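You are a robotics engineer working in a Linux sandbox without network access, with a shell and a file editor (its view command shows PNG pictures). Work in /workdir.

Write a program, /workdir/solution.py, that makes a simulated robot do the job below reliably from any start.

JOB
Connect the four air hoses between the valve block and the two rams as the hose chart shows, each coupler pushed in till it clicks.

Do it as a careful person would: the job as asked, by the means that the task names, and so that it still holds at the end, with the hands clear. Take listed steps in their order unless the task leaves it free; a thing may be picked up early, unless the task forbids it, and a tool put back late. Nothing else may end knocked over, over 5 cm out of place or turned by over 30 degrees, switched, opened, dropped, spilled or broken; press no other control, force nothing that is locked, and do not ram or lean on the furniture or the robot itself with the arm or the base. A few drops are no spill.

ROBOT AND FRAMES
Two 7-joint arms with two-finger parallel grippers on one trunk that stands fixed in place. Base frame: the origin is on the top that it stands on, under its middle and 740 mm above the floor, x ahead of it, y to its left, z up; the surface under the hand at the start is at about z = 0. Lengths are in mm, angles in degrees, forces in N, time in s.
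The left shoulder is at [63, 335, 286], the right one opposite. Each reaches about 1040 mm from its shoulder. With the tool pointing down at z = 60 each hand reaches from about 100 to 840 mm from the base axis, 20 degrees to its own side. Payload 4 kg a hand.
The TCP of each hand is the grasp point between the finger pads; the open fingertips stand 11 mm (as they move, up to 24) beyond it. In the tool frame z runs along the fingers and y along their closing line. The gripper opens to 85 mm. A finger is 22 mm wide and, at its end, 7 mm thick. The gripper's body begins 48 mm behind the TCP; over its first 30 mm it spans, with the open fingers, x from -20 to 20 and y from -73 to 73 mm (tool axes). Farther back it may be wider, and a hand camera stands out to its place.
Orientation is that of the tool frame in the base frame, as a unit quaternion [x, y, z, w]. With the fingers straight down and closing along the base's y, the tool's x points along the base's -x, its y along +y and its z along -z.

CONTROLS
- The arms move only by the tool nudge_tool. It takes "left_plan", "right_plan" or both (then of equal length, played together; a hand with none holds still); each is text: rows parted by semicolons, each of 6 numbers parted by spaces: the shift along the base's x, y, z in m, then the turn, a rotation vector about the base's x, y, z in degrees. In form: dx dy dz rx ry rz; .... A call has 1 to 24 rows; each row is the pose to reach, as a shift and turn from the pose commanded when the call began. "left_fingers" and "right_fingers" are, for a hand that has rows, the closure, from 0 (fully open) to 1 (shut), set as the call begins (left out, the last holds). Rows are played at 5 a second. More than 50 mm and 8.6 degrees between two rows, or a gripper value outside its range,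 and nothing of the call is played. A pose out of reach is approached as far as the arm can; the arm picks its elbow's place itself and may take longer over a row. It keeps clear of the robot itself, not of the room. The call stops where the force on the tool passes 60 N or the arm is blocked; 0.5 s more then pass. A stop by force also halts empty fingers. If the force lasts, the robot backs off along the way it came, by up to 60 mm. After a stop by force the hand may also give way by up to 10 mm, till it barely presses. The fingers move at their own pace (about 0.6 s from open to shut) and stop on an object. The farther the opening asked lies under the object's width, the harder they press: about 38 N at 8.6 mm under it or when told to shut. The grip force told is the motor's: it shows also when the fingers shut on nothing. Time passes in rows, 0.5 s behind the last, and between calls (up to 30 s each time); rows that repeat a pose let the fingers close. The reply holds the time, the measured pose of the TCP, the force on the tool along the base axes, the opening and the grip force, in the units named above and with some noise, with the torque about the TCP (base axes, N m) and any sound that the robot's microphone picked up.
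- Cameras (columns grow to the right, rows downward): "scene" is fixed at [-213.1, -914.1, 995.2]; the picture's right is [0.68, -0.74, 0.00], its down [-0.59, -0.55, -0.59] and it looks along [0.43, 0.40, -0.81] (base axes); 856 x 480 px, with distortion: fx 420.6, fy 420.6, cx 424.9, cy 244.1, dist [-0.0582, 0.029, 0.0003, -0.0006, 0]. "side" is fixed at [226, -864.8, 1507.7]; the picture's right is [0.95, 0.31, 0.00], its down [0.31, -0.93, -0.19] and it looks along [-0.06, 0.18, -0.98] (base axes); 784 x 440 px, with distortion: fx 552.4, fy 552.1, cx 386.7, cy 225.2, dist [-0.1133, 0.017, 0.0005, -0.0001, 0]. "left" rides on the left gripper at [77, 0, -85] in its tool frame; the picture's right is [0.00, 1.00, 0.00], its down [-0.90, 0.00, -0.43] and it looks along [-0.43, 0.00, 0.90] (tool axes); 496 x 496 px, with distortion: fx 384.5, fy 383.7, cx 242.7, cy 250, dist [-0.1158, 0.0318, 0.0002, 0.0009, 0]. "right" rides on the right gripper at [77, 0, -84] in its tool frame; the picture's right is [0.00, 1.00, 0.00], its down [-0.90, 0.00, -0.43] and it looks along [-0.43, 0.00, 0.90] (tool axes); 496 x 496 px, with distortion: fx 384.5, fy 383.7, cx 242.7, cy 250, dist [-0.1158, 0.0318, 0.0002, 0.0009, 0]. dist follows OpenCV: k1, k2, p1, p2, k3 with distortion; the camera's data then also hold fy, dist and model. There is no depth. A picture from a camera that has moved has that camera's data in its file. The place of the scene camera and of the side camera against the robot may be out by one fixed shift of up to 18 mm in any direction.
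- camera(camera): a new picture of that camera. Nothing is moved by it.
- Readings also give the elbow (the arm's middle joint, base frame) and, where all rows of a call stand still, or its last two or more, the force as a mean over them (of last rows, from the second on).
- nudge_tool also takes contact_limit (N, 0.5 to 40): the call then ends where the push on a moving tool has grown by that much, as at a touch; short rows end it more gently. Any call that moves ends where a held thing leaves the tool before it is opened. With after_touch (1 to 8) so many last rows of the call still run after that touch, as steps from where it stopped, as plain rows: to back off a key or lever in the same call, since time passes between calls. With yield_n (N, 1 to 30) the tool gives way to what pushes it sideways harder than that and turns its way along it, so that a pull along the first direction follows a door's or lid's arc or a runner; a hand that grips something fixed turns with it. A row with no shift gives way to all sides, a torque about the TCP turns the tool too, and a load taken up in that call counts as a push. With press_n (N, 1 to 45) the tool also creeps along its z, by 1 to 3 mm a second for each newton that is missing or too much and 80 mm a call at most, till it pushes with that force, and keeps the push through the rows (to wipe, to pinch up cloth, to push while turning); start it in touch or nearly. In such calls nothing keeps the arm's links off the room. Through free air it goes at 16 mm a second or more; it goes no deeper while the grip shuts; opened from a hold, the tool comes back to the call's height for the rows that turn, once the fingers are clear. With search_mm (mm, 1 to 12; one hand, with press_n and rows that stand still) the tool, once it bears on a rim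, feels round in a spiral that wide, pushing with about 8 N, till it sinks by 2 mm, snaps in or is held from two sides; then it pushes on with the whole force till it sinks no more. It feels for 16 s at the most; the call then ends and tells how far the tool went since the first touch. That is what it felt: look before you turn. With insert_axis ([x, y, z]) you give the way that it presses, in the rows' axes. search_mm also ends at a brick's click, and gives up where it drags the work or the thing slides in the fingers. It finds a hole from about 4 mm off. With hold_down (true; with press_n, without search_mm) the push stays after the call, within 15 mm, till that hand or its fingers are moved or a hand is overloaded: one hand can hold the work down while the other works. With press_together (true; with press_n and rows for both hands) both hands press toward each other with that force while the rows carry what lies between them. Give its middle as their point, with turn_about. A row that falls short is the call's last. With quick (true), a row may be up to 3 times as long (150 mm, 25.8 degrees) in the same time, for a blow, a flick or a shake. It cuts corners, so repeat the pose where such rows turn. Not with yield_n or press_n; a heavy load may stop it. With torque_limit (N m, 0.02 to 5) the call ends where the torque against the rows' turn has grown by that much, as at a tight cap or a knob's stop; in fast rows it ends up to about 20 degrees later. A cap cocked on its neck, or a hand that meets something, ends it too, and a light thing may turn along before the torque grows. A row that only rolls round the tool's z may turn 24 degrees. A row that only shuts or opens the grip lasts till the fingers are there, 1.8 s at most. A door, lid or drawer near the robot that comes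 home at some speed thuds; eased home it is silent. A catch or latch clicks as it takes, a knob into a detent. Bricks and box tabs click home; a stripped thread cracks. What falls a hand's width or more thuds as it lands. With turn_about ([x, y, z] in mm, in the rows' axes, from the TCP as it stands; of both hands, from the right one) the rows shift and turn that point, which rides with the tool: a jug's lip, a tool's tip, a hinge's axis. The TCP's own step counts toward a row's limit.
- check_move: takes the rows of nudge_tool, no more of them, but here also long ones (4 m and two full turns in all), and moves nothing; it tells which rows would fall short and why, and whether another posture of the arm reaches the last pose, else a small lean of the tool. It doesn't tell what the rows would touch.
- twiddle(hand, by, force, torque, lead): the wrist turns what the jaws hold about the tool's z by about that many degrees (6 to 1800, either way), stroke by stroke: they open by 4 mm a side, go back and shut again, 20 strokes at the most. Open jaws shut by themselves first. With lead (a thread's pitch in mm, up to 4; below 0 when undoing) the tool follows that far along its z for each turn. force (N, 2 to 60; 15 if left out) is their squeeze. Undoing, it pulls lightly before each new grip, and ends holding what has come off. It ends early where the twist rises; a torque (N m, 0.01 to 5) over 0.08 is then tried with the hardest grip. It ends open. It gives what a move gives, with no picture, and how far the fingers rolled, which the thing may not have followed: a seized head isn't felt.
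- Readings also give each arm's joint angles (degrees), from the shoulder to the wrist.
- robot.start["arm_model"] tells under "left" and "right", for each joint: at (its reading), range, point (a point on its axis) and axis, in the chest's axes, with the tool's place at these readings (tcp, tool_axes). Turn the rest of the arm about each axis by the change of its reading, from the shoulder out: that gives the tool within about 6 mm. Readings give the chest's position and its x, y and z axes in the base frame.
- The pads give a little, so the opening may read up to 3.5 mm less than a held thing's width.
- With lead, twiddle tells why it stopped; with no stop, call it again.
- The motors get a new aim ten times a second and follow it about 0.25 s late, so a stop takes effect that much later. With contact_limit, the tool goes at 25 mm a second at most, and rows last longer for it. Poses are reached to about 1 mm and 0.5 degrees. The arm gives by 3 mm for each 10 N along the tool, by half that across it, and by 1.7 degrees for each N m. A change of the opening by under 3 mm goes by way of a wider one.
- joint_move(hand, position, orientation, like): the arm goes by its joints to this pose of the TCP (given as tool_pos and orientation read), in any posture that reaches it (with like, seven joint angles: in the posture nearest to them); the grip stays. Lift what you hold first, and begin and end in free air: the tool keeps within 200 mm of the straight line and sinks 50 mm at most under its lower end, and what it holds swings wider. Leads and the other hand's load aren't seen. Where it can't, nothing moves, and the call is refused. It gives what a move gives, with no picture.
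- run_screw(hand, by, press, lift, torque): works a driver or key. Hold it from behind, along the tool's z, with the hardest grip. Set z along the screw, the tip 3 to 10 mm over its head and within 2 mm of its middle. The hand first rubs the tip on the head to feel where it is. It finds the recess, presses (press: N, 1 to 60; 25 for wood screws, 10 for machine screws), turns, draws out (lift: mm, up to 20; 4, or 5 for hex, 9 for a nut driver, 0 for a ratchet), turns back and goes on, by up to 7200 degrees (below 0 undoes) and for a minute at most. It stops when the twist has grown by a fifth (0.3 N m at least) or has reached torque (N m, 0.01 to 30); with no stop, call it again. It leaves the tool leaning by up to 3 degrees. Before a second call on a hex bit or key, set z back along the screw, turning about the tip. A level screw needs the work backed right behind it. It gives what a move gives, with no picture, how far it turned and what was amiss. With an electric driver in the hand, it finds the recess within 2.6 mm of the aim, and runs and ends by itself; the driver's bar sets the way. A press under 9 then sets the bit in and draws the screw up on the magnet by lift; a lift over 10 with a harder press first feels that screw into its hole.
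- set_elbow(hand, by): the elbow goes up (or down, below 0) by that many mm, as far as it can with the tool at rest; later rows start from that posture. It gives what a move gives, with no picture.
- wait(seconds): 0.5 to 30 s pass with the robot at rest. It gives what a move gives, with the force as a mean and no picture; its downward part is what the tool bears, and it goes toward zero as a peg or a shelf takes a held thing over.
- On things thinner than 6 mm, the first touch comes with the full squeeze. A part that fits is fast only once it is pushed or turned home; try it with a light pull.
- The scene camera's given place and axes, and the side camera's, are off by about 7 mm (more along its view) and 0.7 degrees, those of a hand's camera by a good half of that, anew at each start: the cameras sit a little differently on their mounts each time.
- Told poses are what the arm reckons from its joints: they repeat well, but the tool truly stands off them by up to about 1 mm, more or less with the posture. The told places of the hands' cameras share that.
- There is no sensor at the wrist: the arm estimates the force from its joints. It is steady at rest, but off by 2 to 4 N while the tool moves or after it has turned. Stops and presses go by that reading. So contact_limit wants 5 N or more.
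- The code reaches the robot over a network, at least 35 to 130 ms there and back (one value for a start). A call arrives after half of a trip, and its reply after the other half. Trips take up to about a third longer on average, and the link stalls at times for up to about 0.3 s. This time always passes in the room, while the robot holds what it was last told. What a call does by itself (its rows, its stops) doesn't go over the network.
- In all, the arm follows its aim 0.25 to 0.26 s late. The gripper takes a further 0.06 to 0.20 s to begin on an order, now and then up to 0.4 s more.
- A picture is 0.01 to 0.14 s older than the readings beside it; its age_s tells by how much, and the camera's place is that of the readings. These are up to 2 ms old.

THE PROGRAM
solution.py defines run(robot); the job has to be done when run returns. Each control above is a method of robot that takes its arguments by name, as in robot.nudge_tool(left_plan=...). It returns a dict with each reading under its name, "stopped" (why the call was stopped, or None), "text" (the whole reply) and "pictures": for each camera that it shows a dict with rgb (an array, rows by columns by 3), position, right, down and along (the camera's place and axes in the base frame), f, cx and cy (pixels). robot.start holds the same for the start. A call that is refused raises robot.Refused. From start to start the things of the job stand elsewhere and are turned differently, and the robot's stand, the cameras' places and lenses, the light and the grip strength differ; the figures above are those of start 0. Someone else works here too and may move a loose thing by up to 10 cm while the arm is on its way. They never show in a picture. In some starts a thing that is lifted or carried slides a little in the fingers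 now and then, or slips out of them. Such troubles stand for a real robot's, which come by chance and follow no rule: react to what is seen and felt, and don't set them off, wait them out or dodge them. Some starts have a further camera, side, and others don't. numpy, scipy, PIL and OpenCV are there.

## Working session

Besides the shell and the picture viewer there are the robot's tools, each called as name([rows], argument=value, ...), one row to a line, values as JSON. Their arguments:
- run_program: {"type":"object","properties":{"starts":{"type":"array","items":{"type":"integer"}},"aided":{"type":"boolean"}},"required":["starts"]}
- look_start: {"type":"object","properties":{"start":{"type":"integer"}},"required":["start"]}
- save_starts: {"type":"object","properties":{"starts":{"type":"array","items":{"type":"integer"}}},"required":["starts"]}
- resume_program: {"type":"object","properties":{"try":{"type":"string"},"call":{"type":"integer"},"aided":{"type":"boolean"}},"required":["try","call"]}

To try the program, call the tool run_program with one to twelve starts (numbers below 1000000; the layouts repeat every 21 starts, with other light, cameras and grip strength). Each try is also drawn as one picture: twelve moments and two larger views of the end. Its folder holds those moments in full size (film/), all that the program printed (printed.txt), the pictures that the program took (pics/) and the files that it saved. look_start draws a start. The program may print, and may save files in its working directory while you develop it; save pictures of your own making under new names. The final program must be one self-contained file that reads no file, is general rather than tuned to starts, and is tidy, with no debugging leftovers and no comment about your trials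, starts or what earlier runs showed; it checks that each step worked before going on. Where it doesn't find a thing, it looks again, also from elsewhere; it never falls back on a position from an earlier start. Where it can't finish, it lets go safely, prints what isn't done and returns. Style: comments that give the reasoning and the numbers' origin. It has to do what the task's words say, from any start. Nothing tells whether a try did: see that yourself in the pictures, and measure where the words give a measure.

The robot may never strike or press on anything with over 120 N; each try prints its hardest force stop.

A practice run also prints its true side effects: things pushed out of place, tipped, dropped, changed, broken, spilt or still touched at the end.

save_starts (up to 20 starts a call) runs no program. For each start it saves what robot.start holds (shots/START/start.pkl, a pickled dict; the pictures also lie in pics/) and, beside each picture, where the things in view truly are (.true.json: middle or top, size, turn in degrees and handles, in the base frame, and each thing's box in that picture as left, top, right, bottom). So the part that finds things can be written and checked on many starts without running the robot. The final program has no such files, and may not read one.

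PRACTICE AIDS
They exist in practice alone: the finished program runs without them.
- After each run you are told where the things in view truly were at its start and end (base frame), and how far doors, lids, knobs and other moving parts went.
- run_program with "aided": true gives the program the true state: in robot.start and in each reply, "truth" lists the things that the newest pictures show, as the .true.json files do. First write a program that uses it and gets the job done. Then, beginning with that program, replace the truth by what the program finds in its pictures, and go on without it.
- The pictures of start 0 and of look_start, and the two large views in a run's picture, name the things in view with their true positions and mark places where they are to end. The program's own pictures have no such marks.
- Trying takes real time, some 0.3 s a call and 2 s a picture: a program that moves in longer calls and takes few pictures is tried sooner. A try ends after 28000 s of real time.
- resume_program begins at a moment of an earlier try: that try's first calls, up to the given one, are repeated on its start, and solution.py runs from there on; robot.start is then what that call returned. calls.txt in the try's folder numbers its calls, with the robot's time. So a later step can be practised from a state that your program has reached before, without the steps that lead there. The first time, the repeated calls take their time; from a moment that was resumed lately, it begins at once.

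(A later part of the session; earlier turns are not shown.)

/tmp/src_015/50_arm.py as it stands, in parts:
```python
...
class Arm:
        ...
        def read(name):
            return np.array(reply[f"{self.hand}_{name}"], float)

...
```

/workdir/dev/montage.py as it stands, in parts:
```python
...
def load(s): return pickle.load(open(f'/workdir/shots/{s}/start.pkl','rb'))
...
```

View /workdir/runs/015_start16/film.png

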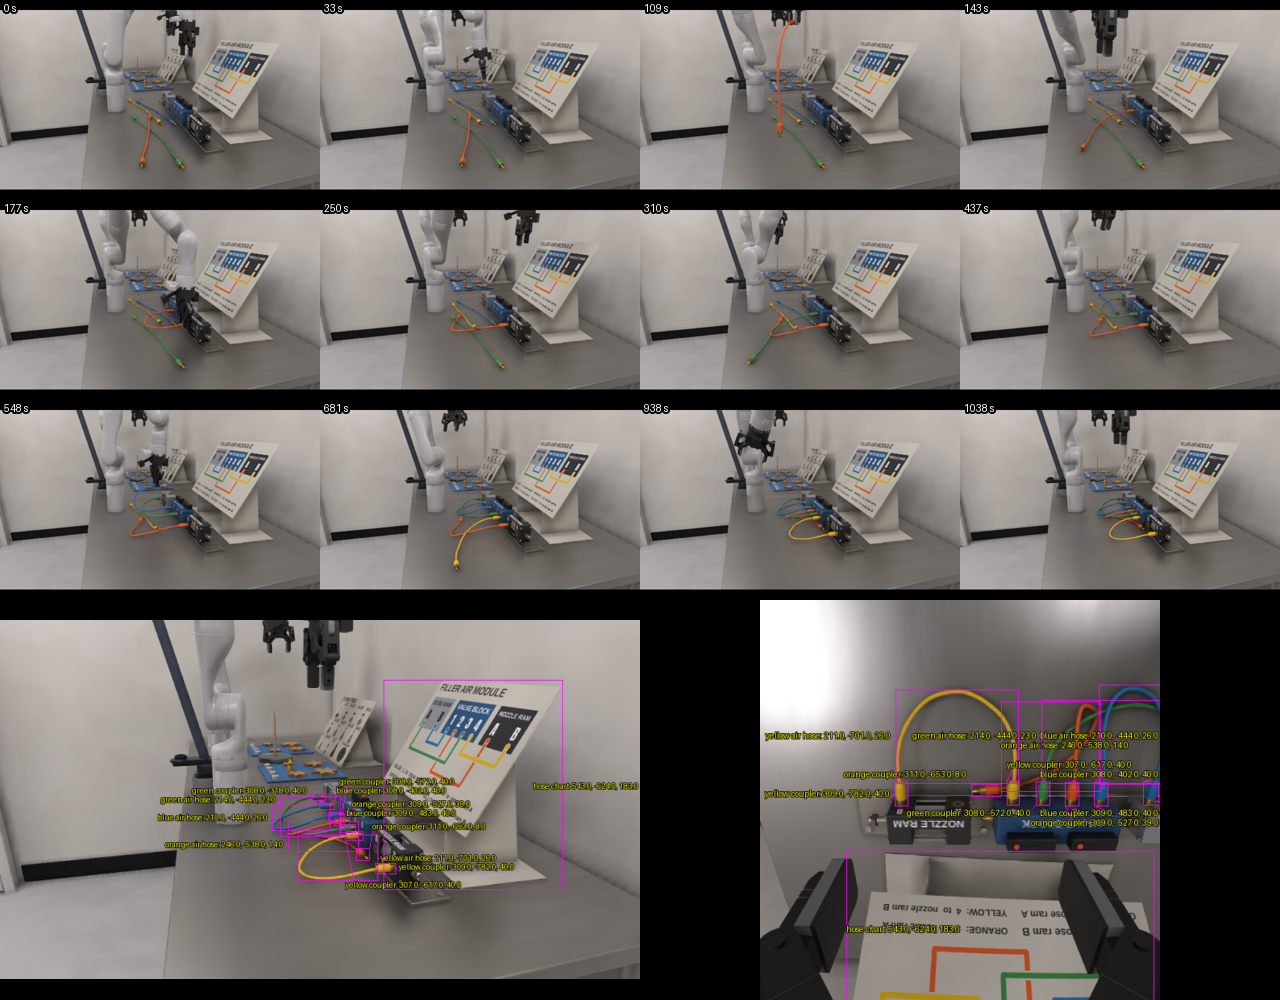

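```bash
cd /workdir; sed -n 40,66p runs/015_start11/log.txt | cut -c1-175; echo; sed -n 96,110p runs/015_start11/log.txt | cut -c1-150; echo; sed -n 80,92p runs/015_start3/log.txt | cut -c1-150; echo;  sed -n 106,121p runs/015_start16/log.txt | cut -c1-150
```

```text
  #30 nudge r t=120 real=2.4/252 p=[ 286.4 -814.4   45.1] F=[-1.3 -4.   1.2] w=27.0 q=[  86  -57  131   88 -132  -57  -57] dq=0  
  #31 nudge r t=122 real=1.5/254 p=[ 286.5 -814.1   25. ] F=[0.4 0.5 0.5] w=27.0 q=[  87  -59  132   89 -130  -56  -58] dq=0  
  #32 nudge r t=123 real=2.9/256 p=[ 286.3 -814.    24.8] F=[0.5 0.8 0.7] w=15.6 q=[  87  -59  132   89 -130  -55  -58] dq=0  
  #33 nudge r t=125 real=4.9/261 p=[ 285.8 -814.2  110. ] F=[ 0.3  0.9 -0.3] w=15.6 q=[  85  -52  128   86 -137  -64  -54] dq=0  
  #34 joint r t=127 real=6.5/268 p=[ 232.1 -789.3  301.7] F=[ 1.3  0.2 -0.6] w=15.6 q=[  76  -34  123   76 -152  -84  -39] dq=6  
  #35 joint r t=129 real=9.0/277 p=[ 192.6 -766.   444.7] F=[-0.8  0.3 -0.6] w=15.6 q=[  75  -28  121   56 -155 -107  -25] dq=3  
  #36 joint r t=136 real=21.9/299 p=[ 173.2 -675.1  443.8] F=[ 2.2  5.8 -2.2] w=15.6 q=[  48  -21   92   75 -158 -103  105] dq=5  
  #37 joint r t=138 real=6.2/305 p=[ 111.6 -670.1  422. ] F=[ 3.3  5.  -2.5] w=15.6 q=[  31  -24   81   83 -156 -100  109] dq=5  
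  #38 joint r t=140 real=8.1/313 p=[ 192.8 -553.4  259.7] F=[ 4.   4.7 -2. ] w=15.6 q=[  35  -27   68  120 -153  -72   77] dq=2  
  #39 joint r t=143 real=10.7/324 p=[ 239.4 -502.9  170.3] F=[ 1.7  3.9 -2.3] w=15.6 q=[  61  -21   91  133 -152  -50   39] dq=5  
  #40 joint r t=146 real=9.4/333 p=[ 267.7 -478.7  117.5] F=[ 2.1  2.9 -1.2] w=15.6 q=[  88  -25  112  138 -141  -39   -6] dq=6  
  #41 camera right 3.8s
held [ 0.  0.  0. -0. -0.  0.] -> [-0.1 -0.1  0.3  0.   0.5  0. ] 0.039937381923382496
  #42 nudge r t=148 real=6.7/344 p=[ 279.3 -478.3   56.8] F=[2.1 4.2 0.2] w=15.6 q=[ 107  -33  132  140 -123  -29  -23] dq=0  
  #43 nudge r t=150 real=7.6/352 p=[ 297.9 -476.6   57.1] F=[-22.7   1.3   6.9] w=15.6 q=[ 110  -36  131  136 -126  -34  -23] dq=0  heard: snap
  #44 nudge r t=151 real=3.9/356 p=[ 297.1 -476.7   56.1] F=[ 1.4  2.  -0.8] w=15.6 q=[ 109  -35  132  137 -124  -31  -23] dq=0  
pull 1.35970290585325 1.3997890285450945 heard: snap
orange hose: it did not hold in its port
  #45 nudge r t=153 real=6.0/362 p=[ 238.8 -478.6   56.9] F=[-2.  -0.7 -0.7] w=15.6 q=[ 116  -25  156  145 -140  -16    2] dq=0  right hand out of reach, approached as far as 
  #46 nudge r t=155 real=4.4/366 p=[ 240.4 -479.9   37.1] F=[2.9 0.2 0.3] w=15.6 q=[ 131  -28  175  145 -161   -9   25] dq=0  
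  #47 nudge r t=157 real=5.1/371 p=[ 240.3 -479.7   37.2] F=[2.6 0.5 1. ] w=27.7 q=[ 131  -28  175  145 -161   -9   25] dq=0  
  #48 nudge r t=158 real=3.2/374 p=[ 239.2 -477.7  107.1] F=[ 2.   0.8 -0.8] w=27.4 q=[ 112  -14  153  141 -166  -28   29] dq=0  
  #49 nudge r t=160 real=1.8/376 p=[ 239.3 -477.8  106.8] F=[ 1.8  0.7 -0.9] w=85.1 q=[ 112  -14  153  141 -166  -28   29] dq=0  
  #50 joint r t=166 real=6.7/383 p=[ 181.4 -171.1  347.2] F=[ 1.5 -0.3 -1.5] w=85.1 q=[ 134  -32   58  109 -169  -92  -80] dq=5  
  #51 camera right 2.4s
  #52 joint r t=172 real=6.5/392 p=[ 180.7 -501.1  347.1] F=[ 2.6 -0.1  0.1] w=85.1 q=[  60  -33   60  108 -153 -106   -4] dq=4  
  #53 camera right 1.6s

  #67 joint r t=219 real=20.7/490 p=[ 173.9 -844.3  443.3] F=[ 3.9  5.5 -2.8] w=16.0 q=[  84  -35  128   42 -146 -110  118] dq=10  
  #68 joint r t=220 real=4.9/495 p=[ 112.2 -837.9  422.7] F=[ 5.3  4.2 -1.5] w=16.0 q=[  70  -33  123   53 -148 -103  122] dq=10  
  #69 joint r t=223 real=9.2/504 p=[ 202.4 -709.6  241.4] F=[ 3.3  5.4 -2.1] w=15.6 q=[  64  -26  114  103 -149  -67   94] dq=3  
  #70 joint r t=228 real=14.1/518 p=[ 269.3 -648.8  116.9] F=[ 3.1  3.1 -1.5] w=15.6 q=[  92  -34  135  113 -145  -51   23] dq=4  
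  #71 camera right 2.1s
held [ 0.   0.  -0.2 -0.   5.   0. ] -> [ 1.2 -0.1  0.6  0.   8.3  0. ] 0.038025602937959584
  #72 nudge r t=230 real=5.8/527 p=[ 280.9 -648.3   56.2] F=[ 2.3  2.8 -0.2] w=15.6 q=[ 101  -42  141  113 -136  -48   12] dq=0  
  #73 nudge r t=232 real=5.5/532 p=[ 287.3 -647.9   56.4] F=[-0.9  1.1 -1.3] w=15.6 q=[ 103  -43  142  111 -137  -50   12] dq=0 stopped in row 1 (righ
  #74 nudge r t=232 real=3.3/536 p=[ 285.2 -648.7   56.7] F=[ 1.3  0.8 -1.5] w=15.6 q=[ 101  -42  141  112 -136  -48   13] dq=0  
  #75 nudge r t=238 real=14.2/550 p=[ 299.8 -646.    55.3] F=[-1.1  0.5 -0.4] w=15.6 q=[ 104  -44  140  110 -135  -52   10] dq=0 stopped in row 2 (rig
  #76 nudge r t=239 real=3.3/553 p=[ 299.6 -646.    54.7] F=[ 4.2 -0.7 -4.5] w=15.6 q=[ 102  -44  140  111 -135  -50   10] dq=0  
pull 2.9717486791859775 4.200073813917769 heard: snap
  #77 nudge r t=240 real=2.6/556 p=[ 300. -646.   55.] F=[-8.6 -1.2 -0.7] w=15.6 q=[ 103  -44  140  110 -135  -51   10] dq=0  
  #78 nudge r t=241 real=2.2/558 p=[ 301.2 -647.3   55.6] F=[-2.5 -1.4 -0.5] w=27.4 q=[ 102  -44  139  111 -135  -50   10] dq=0  
  #79 nudge r t=242 real=1.5/559 p=[ 313.1 -646.1  125. ] F=[ 1.1  0.3 -1.6] w=27.4 q=[ 100  -37  134  106 -143  -59   16] dq=0  

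  #62 joint r t=149 real=4.9/379 p=[  70.9 -626.8  115.5] F=[-0.5 -0.4 -1.4] w=15.9 q=[ -51   22   48  130  -26   39 -143] dq=3  
  #63 joint r t=151 real=5.0/384 p=[ 132.2 -629.8  116.1] F=[-0.2 -0.5 -1.3] w=15.9 q=[ -51   20   31  128  -16   37 -132] dq=1  
  #64 joint r t=153 real=5.9/390 p=[ 266.8 -598.9  117.8] F=[-1.6 -2.4  0.6] w=15.9 q=[ -29   23   31  123  -18   39 -108] dq=2  
  #65 camera right 3.3s
held [ 0.  0.  0. -0. -0.  0.] -> [-2.2 -0.1 -0.2 -0.1 -0.1  0. ] 0.028716825814205055
  #66 nudge r t=154 real=4.4/398 p=[ 280.4 -597.6   57.1] F=[-0.7 -1.3 -0.1] w=15.9 q=[ -33   31   24  125  -27   29 -102] dq=0  
  #67 nudge r t=156 real=5.2/404 p=[ 287.5 -597.7   56. ] F=[-0.6 -1.  -2.3] w=15.9 q=[ -30   33   27  123  -26   31 -106] dq=0 stopped in row 1 (righ
  #68 nudge r t=157 real=2.3/406 p=[ 284.4 -598.4   58.5] F=[-0.6  0.1 -0.9] w=15.9 q=[ -32   31   24  125  -27   29 -102] dq=0  
  #69 nudge r t=161 real=15.3/421 p=[ 301.7 -598.8   61.2] F=[-1.  -1.5 -0.6] w=15.9 q=[ -23   35   31  119  -22   36 -112] dq=0 stopped in row 2 (rig
  #70 nudge r t=162 real=4.7/426 p=[ 299.3 -598.8   59.7] F=[ 4.8 -1.4 -5.7] w=15.9 q=[ -29   32   26  122  -27   31 -105] dq=0  
pull 2.680255333769212 4.80328442822134 heard: snap
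  #71 nudge r t=163 real=1.9/428 p=[ 299.6 -598.7   60. ] F=[-9.7 -2.2 -1.2] w=15.9 q=[ -28   33   27  122  -26   32 -106] dq=0  
  #72 nudge r t=164 real=2.0/430 p=[ 302.8 -598.4   62.1] F=[ 0.3 -1.  -0.6] w=26.7 q=[ -29   32   26  122  -27   31 -105] dq=0  

  #82 joint r t=204 real=3.0/487 p=[ 234.9 -570.1  110.1] F=[-0.1 -3.2 -0.3] w=85.1 q=[  78  -28  121  131 -141  -40  -66] dq=6  
  #83 camera right 1.9s
measured [ 235.8 -565.7    8.   280.8   -0.     0. ] guess [ 235.2 -569.8    8.   280.2    0.     0. ]
taken 0 5 0 [ 0.  0.  0. -0. -0.  0.] way yaws [-80. -79. -79. -79. -79.  55.  55.  55.  55.  55.   0.   0.   0.   0.] top 427.0
  #84 nudge r t=208 real=4.0/496 p=[ 236.  -565.7  109.8] F=[ 0.1 -3.3  1.1] w=26.6 q=[  79  -28  121  132 -140  -40  -66] dq=0  
  #85 nudge r t=209 real=1.2/498 p=[ 235.9 -565.6   44.3] F=[-0.2 -2.8  1. ] w=26.6 q=[  92  -36  138  135 -124  -28  -80] dq=0  
  #86 nudge r t=211 real=1.8/499 p=[ 235.4 -565.8   24.8] F=[-0.5 -0.6 -0.7] w=26.6 q=[  96  -38  144  136 -118  -24  -85] dq=0  
  #87 nudge r t=212 real=2.7/502 p=[ 235.4 -565.7   24.7] F=[-1.1 -0.6 -0.8] w=15.5 q=[  96  -38  144  136 -118  -24  -85] dq=0  
  #88 nudge r t=214 real=6.0/508 p=[ 235.2 -565.3  109.9] F=[ 0.9 -2.5 -1.3] w=15.5 q=[  79  -28  122  132 -141  -39  -66] dq=0  
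  #89 joint r t=216 real=7.8/516 p=[ 237.1 -569.   201.2] F=[ 10.9  -4.2 -30.4] w=15.9 q=[  50  -24   88  126 -151  -53  -57] dq=11 stopped (right han
yellow hose: a move was stopped (stopped (right hand): the force on the tool passed its limit at 70 N (the readings are from after the stop); the comm
  #90 nudge r t=217 real=4.9/521 p=[ 189.4 -568.7  209. ] F=[-0.3 -1.  -1.9] w=15.9 q=[  37  -26   79  128 -151  -58  -53] dq=0  heard: pop | stops so
  #91 nudge r t=218 real=2.6/523 p=[ 190.3 -569.   209. ] F=[ 0.3 -0.7 -0.8] w=15.9 q=[  44  -24   86  125 -152  -62  -54] dq=0  stops so far: 1, the 
  #92 nudge r t=220 real=4.6/528 p=[ 191.4 -661.1  114.3] F=[-0.2  1.  -0.7] w=15.9 q=[  65  -40  114  120 -132  -54  -59] dq=0  stops so far: 1, the 
  #93 nudge r t=223 real=10.1/538 p=[ 191.5 -661.4   45.4] F=[ 2.  -0.7  0.3] w=15.9 q=[  72  -46  125  124 -121  -44  -68] dq=0  stops so far: 1, the
  #94 nudge r t=225 real=4.2/542 p=[ 191.4 -661.3   45.3] F=[ 1.6 -0.2 -2. ] w=26.6 q=[  72  -46  125  124 -121  -44  -68] dq=0  stops so far: 1, the 
```

```bash
cd /workdir; for s in 11 14; do echo == $s; grep -v '^  #' runs/015_start$s/log.txt | cut -c1-150 | grep -v '^held\|^pull\|^\[\|^measured\|  seat' | awk '{if ($NF=="None") next; print}' ; done; grep -h '  seat' runs/015_start*/log.txt | awk '{printf "%s:%s/%s ",$2,$3,$4}'
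```

```text
== 11
module 0.7637042188027537 (array([ 315.7, -501.7,    0. ]), 359.67999999999995)
   blue 0 [-25.1 319.9   8. ] 90 cost 45.6 (13.6, 2, 9, array([-0.,  0.]))
   orange 0 [ -31.9 -318.9    8. ] -88 cost 45.8 (12.7, 3, 0, array([-0.,  0.]))
taken 0 3 0 [ 0.  0.  0. -0. -0.  0.] way yaws [-89. -88. -88. -88. -88.  55.  55.  55.  55.  55.   0.   0.   0.   0.] top 427.0
orange hose: it did not hold in its port
   blue 0 [-29.1 316.2   8. ] 89 cost 45.8 (31.4, 2, 9, array([-0.,  0.]))
   green 0 [-85.1 -35.5   8. ] 74 cost 47.8 (24.5, 4, 0, array([-0.,  0.]))
   orange 0 [-275.8 -234.     8. ] -105 cost 50.4 (20.5, 6, 0, array([5., 0.]))
taken 0 6 0 [ 0.   0.  -0.2 -0.   5.   0. ] way yaws [-105. -103. -103. -103. -103.   55.   55.   55.   55.   55.    0.    0.    0.    0.] top 427.0
orange hose: connected to nozzle ram A
   orange 0 [-271.3 -384.9    8. ] -116 cost 4.2 (8.7, 3, 0, array([-0.,  0.]))
orange hose: it cannot be looked at
   orange 35 [-246.8 -334.5    8. ] -118 cost 25.7 (21.3, None, 0, array([-0.,  0.]))
   orange 0 [-270.9 -385.     8. ] -115 cost 29.3 (8.8, 3, 0, array([-0.,  0.]))
orange hose: it cannot be looked at
   orange 37 [-247.2 -334.     8. ] -118 cost 25.6 (21.3, None, 0, array([-0.,  0.]))
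taken 0 None 0 [ 0.  0.  0. -0. -0.  0.] way yaws [-118. -117. -117. -117. -108.  -98.  -98.  -98.  -98.] top 97.0
orange hose: shifted for a better grip
   orange 0 [-119.6 -449.6    8. ] -81 cost 3.0 (9.9, 3, 0, array([-0.,  0.]))
taken 0 3 0 [ 0.  0.  0. -0. -0.  0.] way yaws [-80. -81. -81. -81. 167.  42.   0.   0.   0.   0.] top 304.33593677642506
orange hose: connected to valve 2
   blue 0 [-24.4 320.4   8. ] 90 cost 45.5 (13.0, 2, 9, array([-0.,  0.]))
taken 0 2 9 [ 0.  0.  0. -0. -0.  0.] way yaws [90. 90. 90. 90. 90. 55. 55. 55. 55. 55.  0.  0.  0.  0.] top 407.0
blue hose: connected to valve 1
   blue 0 [-326.9  -83.     8. ] -140 cost 1.2 (8.7, 1, 0, array([5., 0.]))
taken 0 1 0 [-0.  -0.  -0.2 -0.   5.   0. ] way yaws [-140. -139. -139. -139.  132.   33.    0.    0.    0.    0.] top 285.9540890160225
blue hose: connected to dose ram B
   green 0 [-195.5 -431.2    8. ] -106 cost 47.9 (18.7, 4, 0, array([-0.,  0.]))
   green 0 [-80.8 -37.9   8. ] 75 cost 47.9 (11.6, 4, 0, array([-0.,  0.]))
taken 0 4 0 [ 0.  0.  0. -0. -0.  0.] way yaws [75. 74. 74. 74. 74. 55. 55. 55. 55. 55.  0.  0.  0.  0.] top 466.0
green hose: connected to valve 3
   green 0 [-305.1 -287.6    8. ] -118 cost 5.3 (8.8, 0, 0, array([5., 0.]))
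taken 0 0 0 [ 0.   0.  -0.2 -0.   5.   0. ] way yaws [-118. -117. -117. -117.  146.   36.    0.    0.    0.    0.] top 293.5760396433723
green hose: connected to dose ram A
   yellow 0 [-157.5  346.2    8. ] 84 cost 49.0 (41.3, None, 0, array([10.,  0.]))
   yellow 0 [-172.8  -28.7    8. ] -88 cost 62.4 (14.1, 5, 0, array([5., 5.]))
taken 42 5 0 [ 0.   0.  -3.4  0.8  5.1  9. ] way yaws [-88. -91. -91. -91. -91.  55.  55.  55.  55.  55.  -1.  -1.  -1.  -1.] top 427.0
yellow hose: another hose lies in the fingers' way
   yellow 0 [-155.8  346.8    8. ] 83 cost 48.9 (40.3, None, 0, array([10.,  0.]))
taken 0 None 0 [ 0.   0.  -1.1  0.  10.   0. ] way yaws [83. 86. 86. 86. 82. 78. 78. 78. 78.] top 96.82307780435083
yellow hose: shifted for a better grip
   yellow 0 [-181.9   51.3    8. ] -98 cost 48.5 (25.1, None, 0, array([30.,  0.]))
   yellow 0 [-117.9  421.4    8. ] 76 cost 48.5 (8.3, 5, 0, array([-0.,  0.]))
taken 0 5 0 [ 0.  0.  0. -0. -0.  0.] way yaws [76. 80. 80. 80. 80. 55. 55. 55. 55. 55.  0.  0.  0.  0.] top 427.0
yellow hose: connected to valve 4
   yellow 0 [-249.4 -325.8    8. ] -107 cost 3.8 (3.5, 7, 0, array([-0.,  0.]))
taken 0 7 0 [ 0.  0.  0. -0. -0.  0.] way yaws [-107. -106. -106. -106.  -42.    0.    0.    0.    0.] top 110.0
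yellow hose: connected to nozzle ram B
All four hoses are connected.
== 14
module 0.7522167324003232 (array([ 274.3, -551. ,    0. ]), -0.9200000000000002)
   orange 0 [ -31.2 -395.7    8. ] -94 cost 45.3 (23.4, 6, 0, array([5., 0.]))
taken 0 6 0 [-0.  -0.  -0.2  0.   5.   0. ] way yaws [-94. -93. -93. -93. -93.  55.  55.  55.  55.  55.   0.   0.   0.   0.] top 407.0
orange hose: connected to nozzle ram A
   orange 0 [-315. -336.    8.] -129 cost 4.9 (8.0, 3, 0, array([-0.,  0.]))
taken 0 3 0 [ 0.   0.  -0.1 -0.  -0.   0. ] way yaws [-129. -129. -129. -129.  139.   35.    0.    0.    0.    0.] top 285.9314762178342
orange hose: connected to valve 2
   blue 0 [-145.   154.9    8. ] -119 cost 45.8 (28.0, None, 0, array([40.1,  3.8]))
taken 0 None 0 [ 0.   0.  -8.7  3.2 40.1  3.8] way yaws [-119. -119. -119. -119. -106.  -93.  -93.  -93.  -93.] top 82.01052136331464
blue hose: shifted for a better grip
   blue 0 [-44.6 278.1   8. ] 76 cost 46.4 (24.7, None, 0, array([20.1, -4.7]))
taken 0 None 0 [-0.  -0.  -4.7 -1.7 20.1 -4.7] way yaws [76. 75. 75. 75. 83. 91. 91. 91. 91.] top 95.48006216154145
blue hose: shifted for a better grip
   blue 0 [-90.7 134.6   8. ] -94 cost 46.0 (25.4, None, 0, array([30.,  0.]))
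taken 0 None 0 [ 0.  -0.  -4.6  0.  30.   0. ] way yaws [-94. -93. -93. -93. -92. -91. -91. -91. -91.] top 89.56811936551924
blue hose: shifted for a better grip
   blue 0 [-94.9 -66.3   8. ] -95 cost 46.7 (32.6, 1, 17, array([5., 0.]))
   yellow 0 [-138.3  406.1    8. ] 107 cost 46.8 (21.5, None, 0, array([10. , -4.9]))
taken 0 None 0 [-0.   0.  -2.9 -0.9 10.  -4.9] way yaws [107. 106. 106. 106.  97.  88.  88.  88.  88.] top 96.82307780435085
yellow hose: shifted for a better grip
   blue 0 [-101.   -64.9    8. ] -101 cost 46.1 (33.3, 1, 17, array([5., 0.]))
   yellow 0 [-81.  481.8   8. ] 92 cost 46.3 (25.5, 5, 0, array([-0.,  0.]))
taken 0 5 0 [ 0.  0.  0. -0. -0.  0.] way yaws [92. 91. 91. 91. 91. 55. 55. 55. 55. 55.  0.  0.  0.  0.] top 427.0
yellow hose: connected to valve 4
   yellow 0 [-310.8 -275.9    8. ] -130 cost 3.8 (4.5, 7, 0, array([-0.,  0.]))
taken 0 7 0 [ 0.  0.  0. -0. -0.  0.] way yaws [-130. -124. -124. -124.  -50.    0.    0.    0.    0.] top 110.0
yellow hose: connected to nozzle ram B
   blue 0 [-77.5 278.9   8. ] 89 cost 46.7 (25.9, None, 0, array([30.,  0.]))
taken 0 None 0 [ 0.  -0.  -4.6  0.  30.   0. ] way yaws [89. 88. 88. 88. 90. 91. 91. 91. 91.] top 103.53603743631965
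blue hose: shifted for a better grip
   blue 0 [-90.2 480.6   8. ] 93 cost 45.9 (30.2, 1, 25, array([-0.,  0.]))
taken 0 1 25 [ 0.  0.  0. -0. -0.  0.] way yaws [93. 94. 94. 94. 94. 55. 55. 55. 55. 55.  0.  0.  0.  0.] top 407.0
blue hose: connected to dose ram B
   blue 0 [-290.   -51.2    8. ] -125 cost 1.5 (4.1, 2, 9, array([-0.,  0.]))
taken 0 2 9 [ 0.  0.  0. -0. -0.  0.] way yaws [-125. -125. -125. -125.  -50.    0.    0.    0.    0.] top 109.13818384165964
blue hose: connected to valve 1
   green 0 [-249.6 -314.5    8. ] -90 cost 51.2 (31.4, 4, 0, array([-0.,  0.]))
   green 0 [-267.7   93.7    8. ] 93 cost 51.2 (29.3, None, 0, array([-30.,   0.]))
taken 0 None 0 [ -3.5   0.   -2.6  -0.  -30.    0. ] way yaws [93. 93. 93. 93. 93. 93. 93. 93. 93.] top 89.56811936551927
green hose: shifted for a better grip
   green 0 [-301.5  -63.1    8. ] 94 cost 51.9 (29.4, 4, 0, array([-0.,  0.]))
taken 0 4 0 [ 0.  0.  0. -0. -0.  0.] way yaws [94. 94. 94. 94. 94. 55. 55. 55. 55. 55.  0.  0.  0.  0.] top 466.0
green hose: connected to valve 3
   green 0 [-239.  -326.4    8. ] -99 cost 4.5 (32.0, 0, -41, array([-0.,  0.]))
taken 0 0 -41 [ 0.  0.  0. -0. -0.  0.] way yaws [-100.  -99.  -99.  -99.  -84.  -40.    0.    0.    0.    0.] top 301.85608809571886
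green hose: connected to dose ram A
All four hoses are connected.
1:0.04/-0.5 2:0.05/0.1 0:0.05/-0.1 4:0.06/0.1 3:0.05/-0.5 6:0.05/-0.3 5:0.07/-0.3 7:0.09/-1.3 1:0.04/-0.4 2:0.04/-0.0 0:0.05/-0.4 4:0.05/-0.2 3:0.04/-0.4 6:0.04/0.3 5:0.07/-0.8 7:0.08/-1.2 1:0.04/2.4 2:0.05/1.3 0:0.04/1.7 4:0.05/1.1 3:0.04/0.5 6:0.04/-0.1 5:0.06/0.4 7:0.08/-0.3 1:0.04/2.6 2:0.04/1.6 0:0.04/2.2 4:0.06/1.9 3:0.27/18.2 3:0.29/8.5 6:0.03/4.7 5:0.07/1.8 7:0.09/-0.5 3:0.31/28.9 6:0.04/4.8 3:0.28/29.3 6:0.04/4.0 3:0.31/31.8 3:0.3/21.2 1:0.04/2.4 2:0.05/1.3 0:0.04/2.0 4:0.06/1.8 3:0.04/0.3 6:0.27/25.4 5:0.07/1.4 7:0.08/-1.0 6:0.28/28.1 6:0.3/28.9 1:0.04/2.6 2:0.05/1.6 0:0.05/2.2 4:0.05/2.0 3:0.05/0.6 5:0.08/1.0 7:0.09/-1.2 1:0.04/2.6 2:0.05/1.5 0:0.04/2.0 4:0.05/2.0 3:0.04/0.5 5:0.08/1.1 7:0.09/-0.9 1:0.03/2.7 2:0.04/1.6 0:0.05/1.5 4:0.06/0.5 3:0.04/0.0 6:0.05/-0.3 5:0.06/0.7 7:0.09/-1.0 1:0.04/2.1 2:0.04/1.5 0:0.04/1.5 4:0.06/1.0 3:0.04/0.5 6:0.04/-0.2 5:0.06/1.1 7:0.09/-1.3 1:0.04/2.0 2:0.04/2.1 0:0.05/1.4 4:0.06/0.7 3:0.04/1.3 6:0.04/0.6 5:0.07/-0.0 7:0.08/-0.7 1:0.04/0.9 2:0.04/1.9 0:0.04/2.2 4:0.06/1.5 3:0.05/0.1 6:0.04/0.4 5:0.07/0.3 7:0.08/-0.3 1:0.04/2.0 2:0.04/2.0 0:0.04/1.4 4:0.05/1.7 3:0.04/0.2 6:0.04/-0.1 5:0.07/0.8 7:0.08/-0.6 1:0.04/2.1 2:0.04/1.8 0:0.05/0.7 4:0.07/1.0 3:0.05/0.3 6:0.04/-0.4 5:0.05/2.0 7:0.09/-1.4 
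```

```bash
cd /workdir; python3 - <<'E'
import re,glob,numpy as np
for f in sorted(glob.glob('runs/015_start*/log.txt')):
    R=[(m[1],[float(v) for v in m[2].split()],[int(v) for v in m[3].split()],int(m[4])) for m in re.finditer(r'#\d+ (joint|nudge) \w t=.*?p=\[(.*?)\].*?q=\[(.*?)\] dq=(\d+)',open(f).read())]
    P=np.array([r[1] for r in R]);Q=np.array([r[2] for r in R]); D=np.array([r[3] for r in R])
    print(f[5:16],len(R),'z>560:',(P[:,2]>560).sum(),'maxz',P[:,2].max(),'flipped',(abs(Q[:,2])>100).sum(),'wristflip',(abs(Q[:,4])>100).sum(),'dq>8',(D>8).sum(),D.max(),'q1',Q[:,0].min(),Q[:,0].max())
E
python3 - <<'E'
import pickle; s=pickle.load(open('/workdir/shots/7/start.pkl','rb')); print(s['arm_model']['right'])
E
sed -n 112,126p runs/015_start11/log.txt | cut -c1-420; sed -n 334,342p runs/015_start16/log.txt | cut -c1-200
```

```text
015_start11 285 z>560: 8 maxz 895.4 flipped 103 wristflip 79 dq>8 5 20 q1 -145 140
015_start13 196 z>560: 0 maxz 518.1 flipped 0 wristflip 0 dq>8 3 10 q1 -57 91
015_start14 299 z>560: 3 maxz 1095.7 flipped 54 wristflip 27 dq>8 5 13 q1 -126 83
015_start16 348 z>560: 6 maxz 910.8 flipped 122 wristflip 93 dq>8 11 13 q1 -164 139
015_start17 206 z>560: 6 maxz 892.8 flipped 41 wristflip 92 dq>8 4 10 q1 -146 127
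015_start2/ 219 z>560: 4 maxz 976.0 flipped 42 wristflip 100 dq>8 3 13 q1 -152 44
015_start3/ 207 z>560: 4 maxz 785.7 flipped 48 wristflip 22 dq>8 5 14 q1 -170 124
015_start4/ 221 z>560: 5 maxz 879.7 flipped 24 wristflip 81 dq>8 0 7 q1 -138 60
015_start8/ 218 z>560: 0 maxz 505.5 flipped 52 wristflip 0 dq>8 6 13 q1 -149 116
015_start9/ 223 z>560: 0 maxz 505.2 flipped 39 wristflip 0 dq>8 7 14 q1 -149 116
{'at': [-82.31, 4.62, 8.34, 93.56, -0.67, 81.84, -89.28], 'range': [[-175.0, 175.0], [-126.0, 126.0], [-175.0, 175.0], [2.0, 145.0], [-175.0, 175.0], [-117.0, 117.0], [-175.0, 175.0]], 'point': [[60.0, -330.0, -128.3], [54.7, -330.7, 0.0], [50.6, -348.4, 209.7], [59.3, -365.2, 419.4], [63.0, -571.6, 389.8], [61.9, -676.5, 374.8], [62.0, -676.5, 207.3]], 'axis': [[0.0, 0.0, 1.0], [0.991, 0.1338, 0.0], [-0.0108, 0.0798, -0.9968], [0.9999, -0.011, -0.0117], [0.0125, 0.9899, 0.1415], [0.9999, -0.0126, -0.0001], [0.0001, 0.0004, 1.0]], 'slides': [False, False, False, False, False, False, False], 'tcp': [62.0, -676.6, 65.3], 'tool_axes': [[-1.0, 0.0, 0.0001], [0.0, 1.0, -0.0004], [-0.0001, -0.0004, -1.0]]}
  #80 nudge r t=244 real=1.7/561 p=[ 313.  -646.   124.8] F=[ 1.3  0.2 -1.3] w=84.7 q=[ 100  -37  134  106 -143  -59   16] dq=0  
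  #81 joint r t=247 real=4.6/566 p=[ 180.6 -830.9  347.1] F=[ 0.9 -0.3 -1.5] w=84.7 q=[  87  -39  128   58 -137 -105   53] dq=8  
  #82 camera right 1.5s
  #83 joint r t=252 real=5.5/573 p=[ 181.5 -501.   417.6] F=[ 0.4  1.1 -0.2] w=84.7 q=[  40  -19   56   96 -160 -110   17] dq=3  
  #84 camera right 2.0s
  #85 joint r t=258 real=6.7/582 p=[ 181.3 -171.2  417.5] F=[ 0.   0.  -1.2] w=84.7 q=[ 140  -35   53   97 -168 -105  -90] dq=6  
  #86 camera right 2.1s
   orange 0 [-271.3 -384.9    8. ] -116 cost 4.2 (8.7, 3, 0, array([-0.,  0.]))
  #87 joint r t=264 real=4.8/592 p=[ 537.7 -326.1  496.7] F=[-0.5 -0.1 -2.8] w=84.7 q=[ 107  -45   58   84 -137  -77  -55] dq=2  
  #88 joint r t=266 real=2.5/594 p=[ 491.5 -884.8  627.9] F=[ 0.8 -2.1 -1.1] w=84.7 q=[  76  -55   63   68 -106  -50  -22] dq=1  
  #89 joint_move REFUSED it found no way there; nothing moved {'hand': 'right', 'position': [-106.74445915976574, -1154.8241918412443, 696.7039178856542], 'like': [44.60165440539155, -63.697510657032204, 68.74138371250814, 52.679704947171516, -75.8492214251853, -22.59426143086581, 11.773487881670563], 'orientation': [-0.2746271322018543, -0.5740827362728679, 0.6578959025360759, -0.40271817887734374]}
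  #90 joint_move REFUSED it found no way there; nothing moved {'hand': 'right', 'position': [396.11293957715196, -1074.6613886817943, 594.1168828800281], 'like': [70.90239964495835, -56.61620478156034, 103.93815685807125, 60.08229038571554, -45.06494254026313, 18.100721152288497, 50.350193995784196], 'orientation': [0.4991026236538723, -0.4213462206781022, 0.7518244503161918, -0.09013284245410723]}
  #91 joint_move REFUSED it found no way there; nothing moved {'hand': 'right', 'position': [417.4193480766555, -1083.357797700472, 598.2565148641896], 'like': [75.58406172961085, -59.665321100179355, 105.02423049073901, 52.287156970923036, -42.461083488364295, 24.424397822852168, 63.92963709733755], 'orientation': [0.547937010491478, -0.3242905085539666, 0.7709479150053433, -0.015492286609328483]}
orange hose: it cannot be looked at
  #92 nudge r t=268 real=0.7/596 p=[ 491.7 -884.   627.9] F=[ 1.2 -1.9 -1.1] w=84.7 q=[  76  -55   63   69 -106  -50  -22] dq=0  
   yellow 0 [-174.9  251.2    8. ] 93 cost 48.2 (29.5, None, 0, array([40.1, -3.8]))
   yellow 46 [-165.1  191.7    8. ] 104 cost 70.0 None
   yellow 56 [-127.6  -50.8    8. ] -88 cost 70.5 None
   yellow 93 [-129.   -14.4    8. ] -87 cost 71.9 None
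  #258 joint r t=576 real=4.6/1134 p=[ 414.5 -353.5  338.4] F=[ 0.9 -0.3 -0.1] w=85.1 q=[  16   -1   18  102    3   69 -127] dq=11  stops so far: 1, the hardest at 70 N
  #259 joint_move REFUSED it found no way there; nothing moved {'hand': 'right', 'position': [166.24715163099535, -252.28073202605643, 145.06867944733398], 'like': [104.04330514758225, 10.631669627210
  #260 joint r t=579 real=2.9/1137 p=[ 173.6 -261.   146.2] F=[ 1.   1.5 -0.7] w=85.1 q=[ 62   8  32 140  -2  51 -84] dq=2  stops so far: 1, the hardest at 70 N
  #261 camera right 1.7s
  #262 joint r t=583 real=3.4/1142 p=[ 147.1 -225.3   92.5] F=[ 1.5  1.1 -1.7] w=85.1 q=[  95   37   31  132   -3   53 -145] dq=1  stops so far: 1, the hardest at 70 N
```

View /workdir/runs/015_start14/film.png

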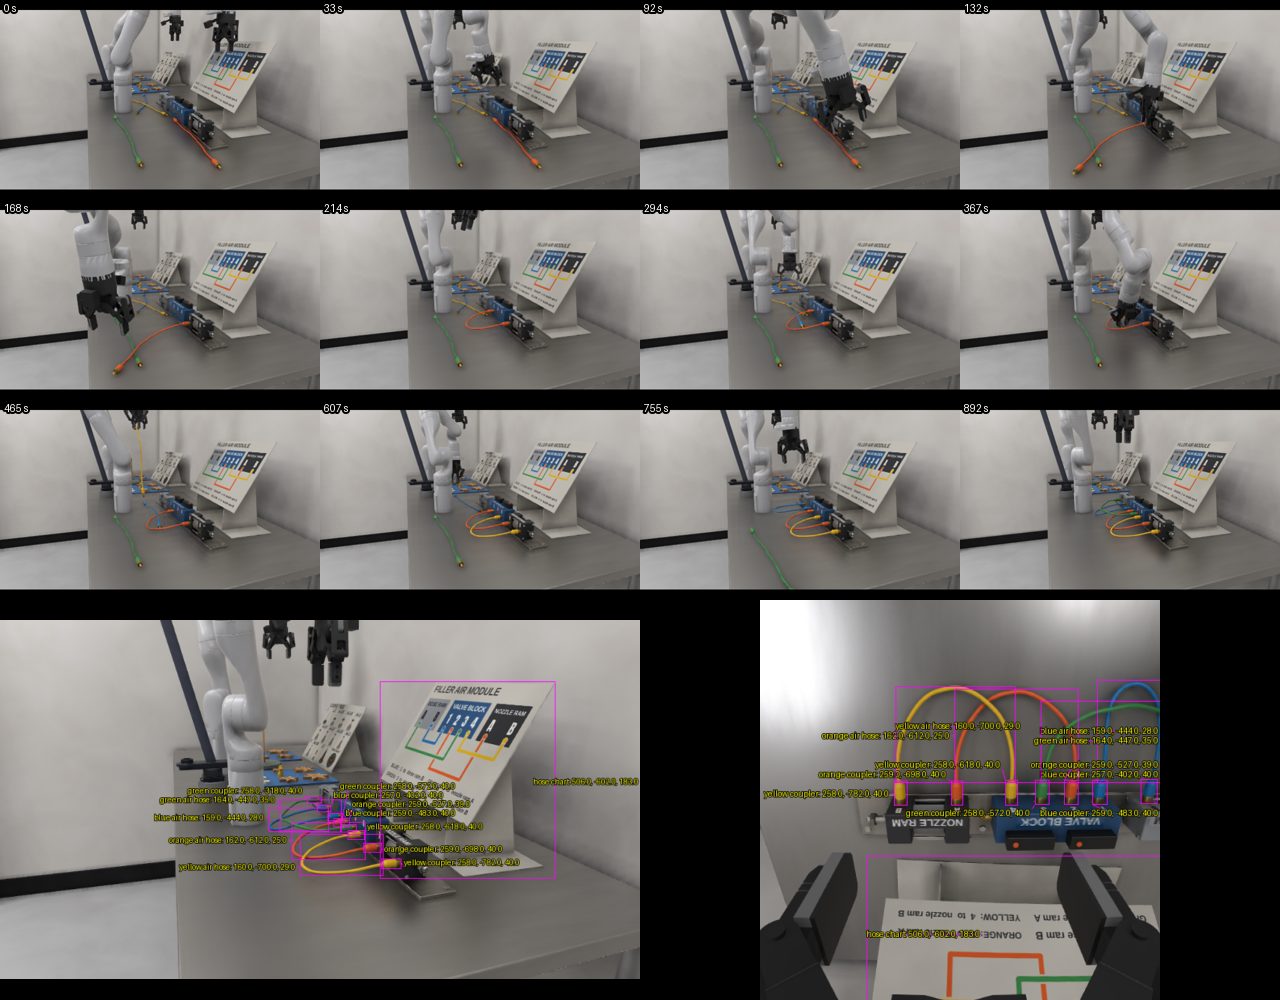

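```bash
cd /workdir; ls; wc -l src/*.py; cat solution.py; cat dev/build.sh; cat dev/spy.py
```

```text
dev
pics
runs
shots
solution.py
src
start0
view
  108 src/00_head.py
  102 src/10_view.py
  101 src/20_find.py
   88 src/30_ports.py
  151 src/35_couplers.py
  271 src/40_kin.py
  109 src/50_arm.py
  248 src/60_plan.py
  400 src/70_job.py
 1578 total
import sys; sys.path.insert(0,'/workdir/dev')
import contextlib, traceback
import sol
from spy import Spy
def run(robot):
    with open('log.txt', 'w', buffering=1) as f, contextlib.redirect_stdout(f):
        try:
            sol.run(Spy(robot))
        except Exception:
            traceback.print_exc(file=f)
    print(''.join(l for l in open('log.txt') if not l.startswith('  '))[-600:])
#!/bin/sh
cat /workdir/src/*.py > /workdir/dev/sol.py
"""Development wrapper: logs each call and keeps every picture with the truth beside it."""
import time, pickle, numpy as np
np.set_printoptions(precision=1, suppress=True, linewidth=220)
class Spy:
    def __init__(s, robot, quiet=False):
        s.r = robot; s.start = robot.start; s.Refused = robot.Refused; s.n = 0; s.t0 = time.time(); s.truth = robot.start.get('truth'); s.quiet = quiet
    def __getattr__(s, name):
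        f = getattr(s.r, name)
        def call(**k):
            t = time.time(); s.n += 1
            if s.n > 650 or t - s.t0 > 2400: raise RuntimeError('dev guard: too many calls or too long')
            try: r = f(**k)
            except s.Refused as e:
                print(f'  #{s.n} {name} REFUSED {e} {k}'); raise
            if name == 'camera':
                s.truth = r.get('truth')
                if s.truth is not None: pickle.dump(s.truth, open(f'truth_{s.n:03d}.pkl', 'wb'))
                print(f'  #{s.n} camera {k["camera"]} {time.time()-t:.1f}s')
            elif not s.quiet and 'time' in r:
                h = k.get('hand') or ('left' if 'left_plan' in k else 'right')
                more = [l for l in r['text'].split('\n') if not l.startswith(('left_', 'right_', 'chest', 'time', 'right joints', 'left joints'))]
                off = np.abs(np.array(k['like']) - r[h + '_joint angles']).max() if 'like' in k else 0
                print(f"  #{s.n} {name[:5]} {h[0]} t={r['time']:.0f} real={time.time()-t:.1f}/{time.time()-s.t0:.0f} p={np.array(r[h+'_tool_pos'])} F={np.array(r[h+'_contact_force'])} w={r[h+'_width']} q={np.round(r[h+'_joint angles']).astype(int)} dq={off:.0f} {r['stopped'] or ''} {' | '.join(more)}")
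            return r
        return call
```

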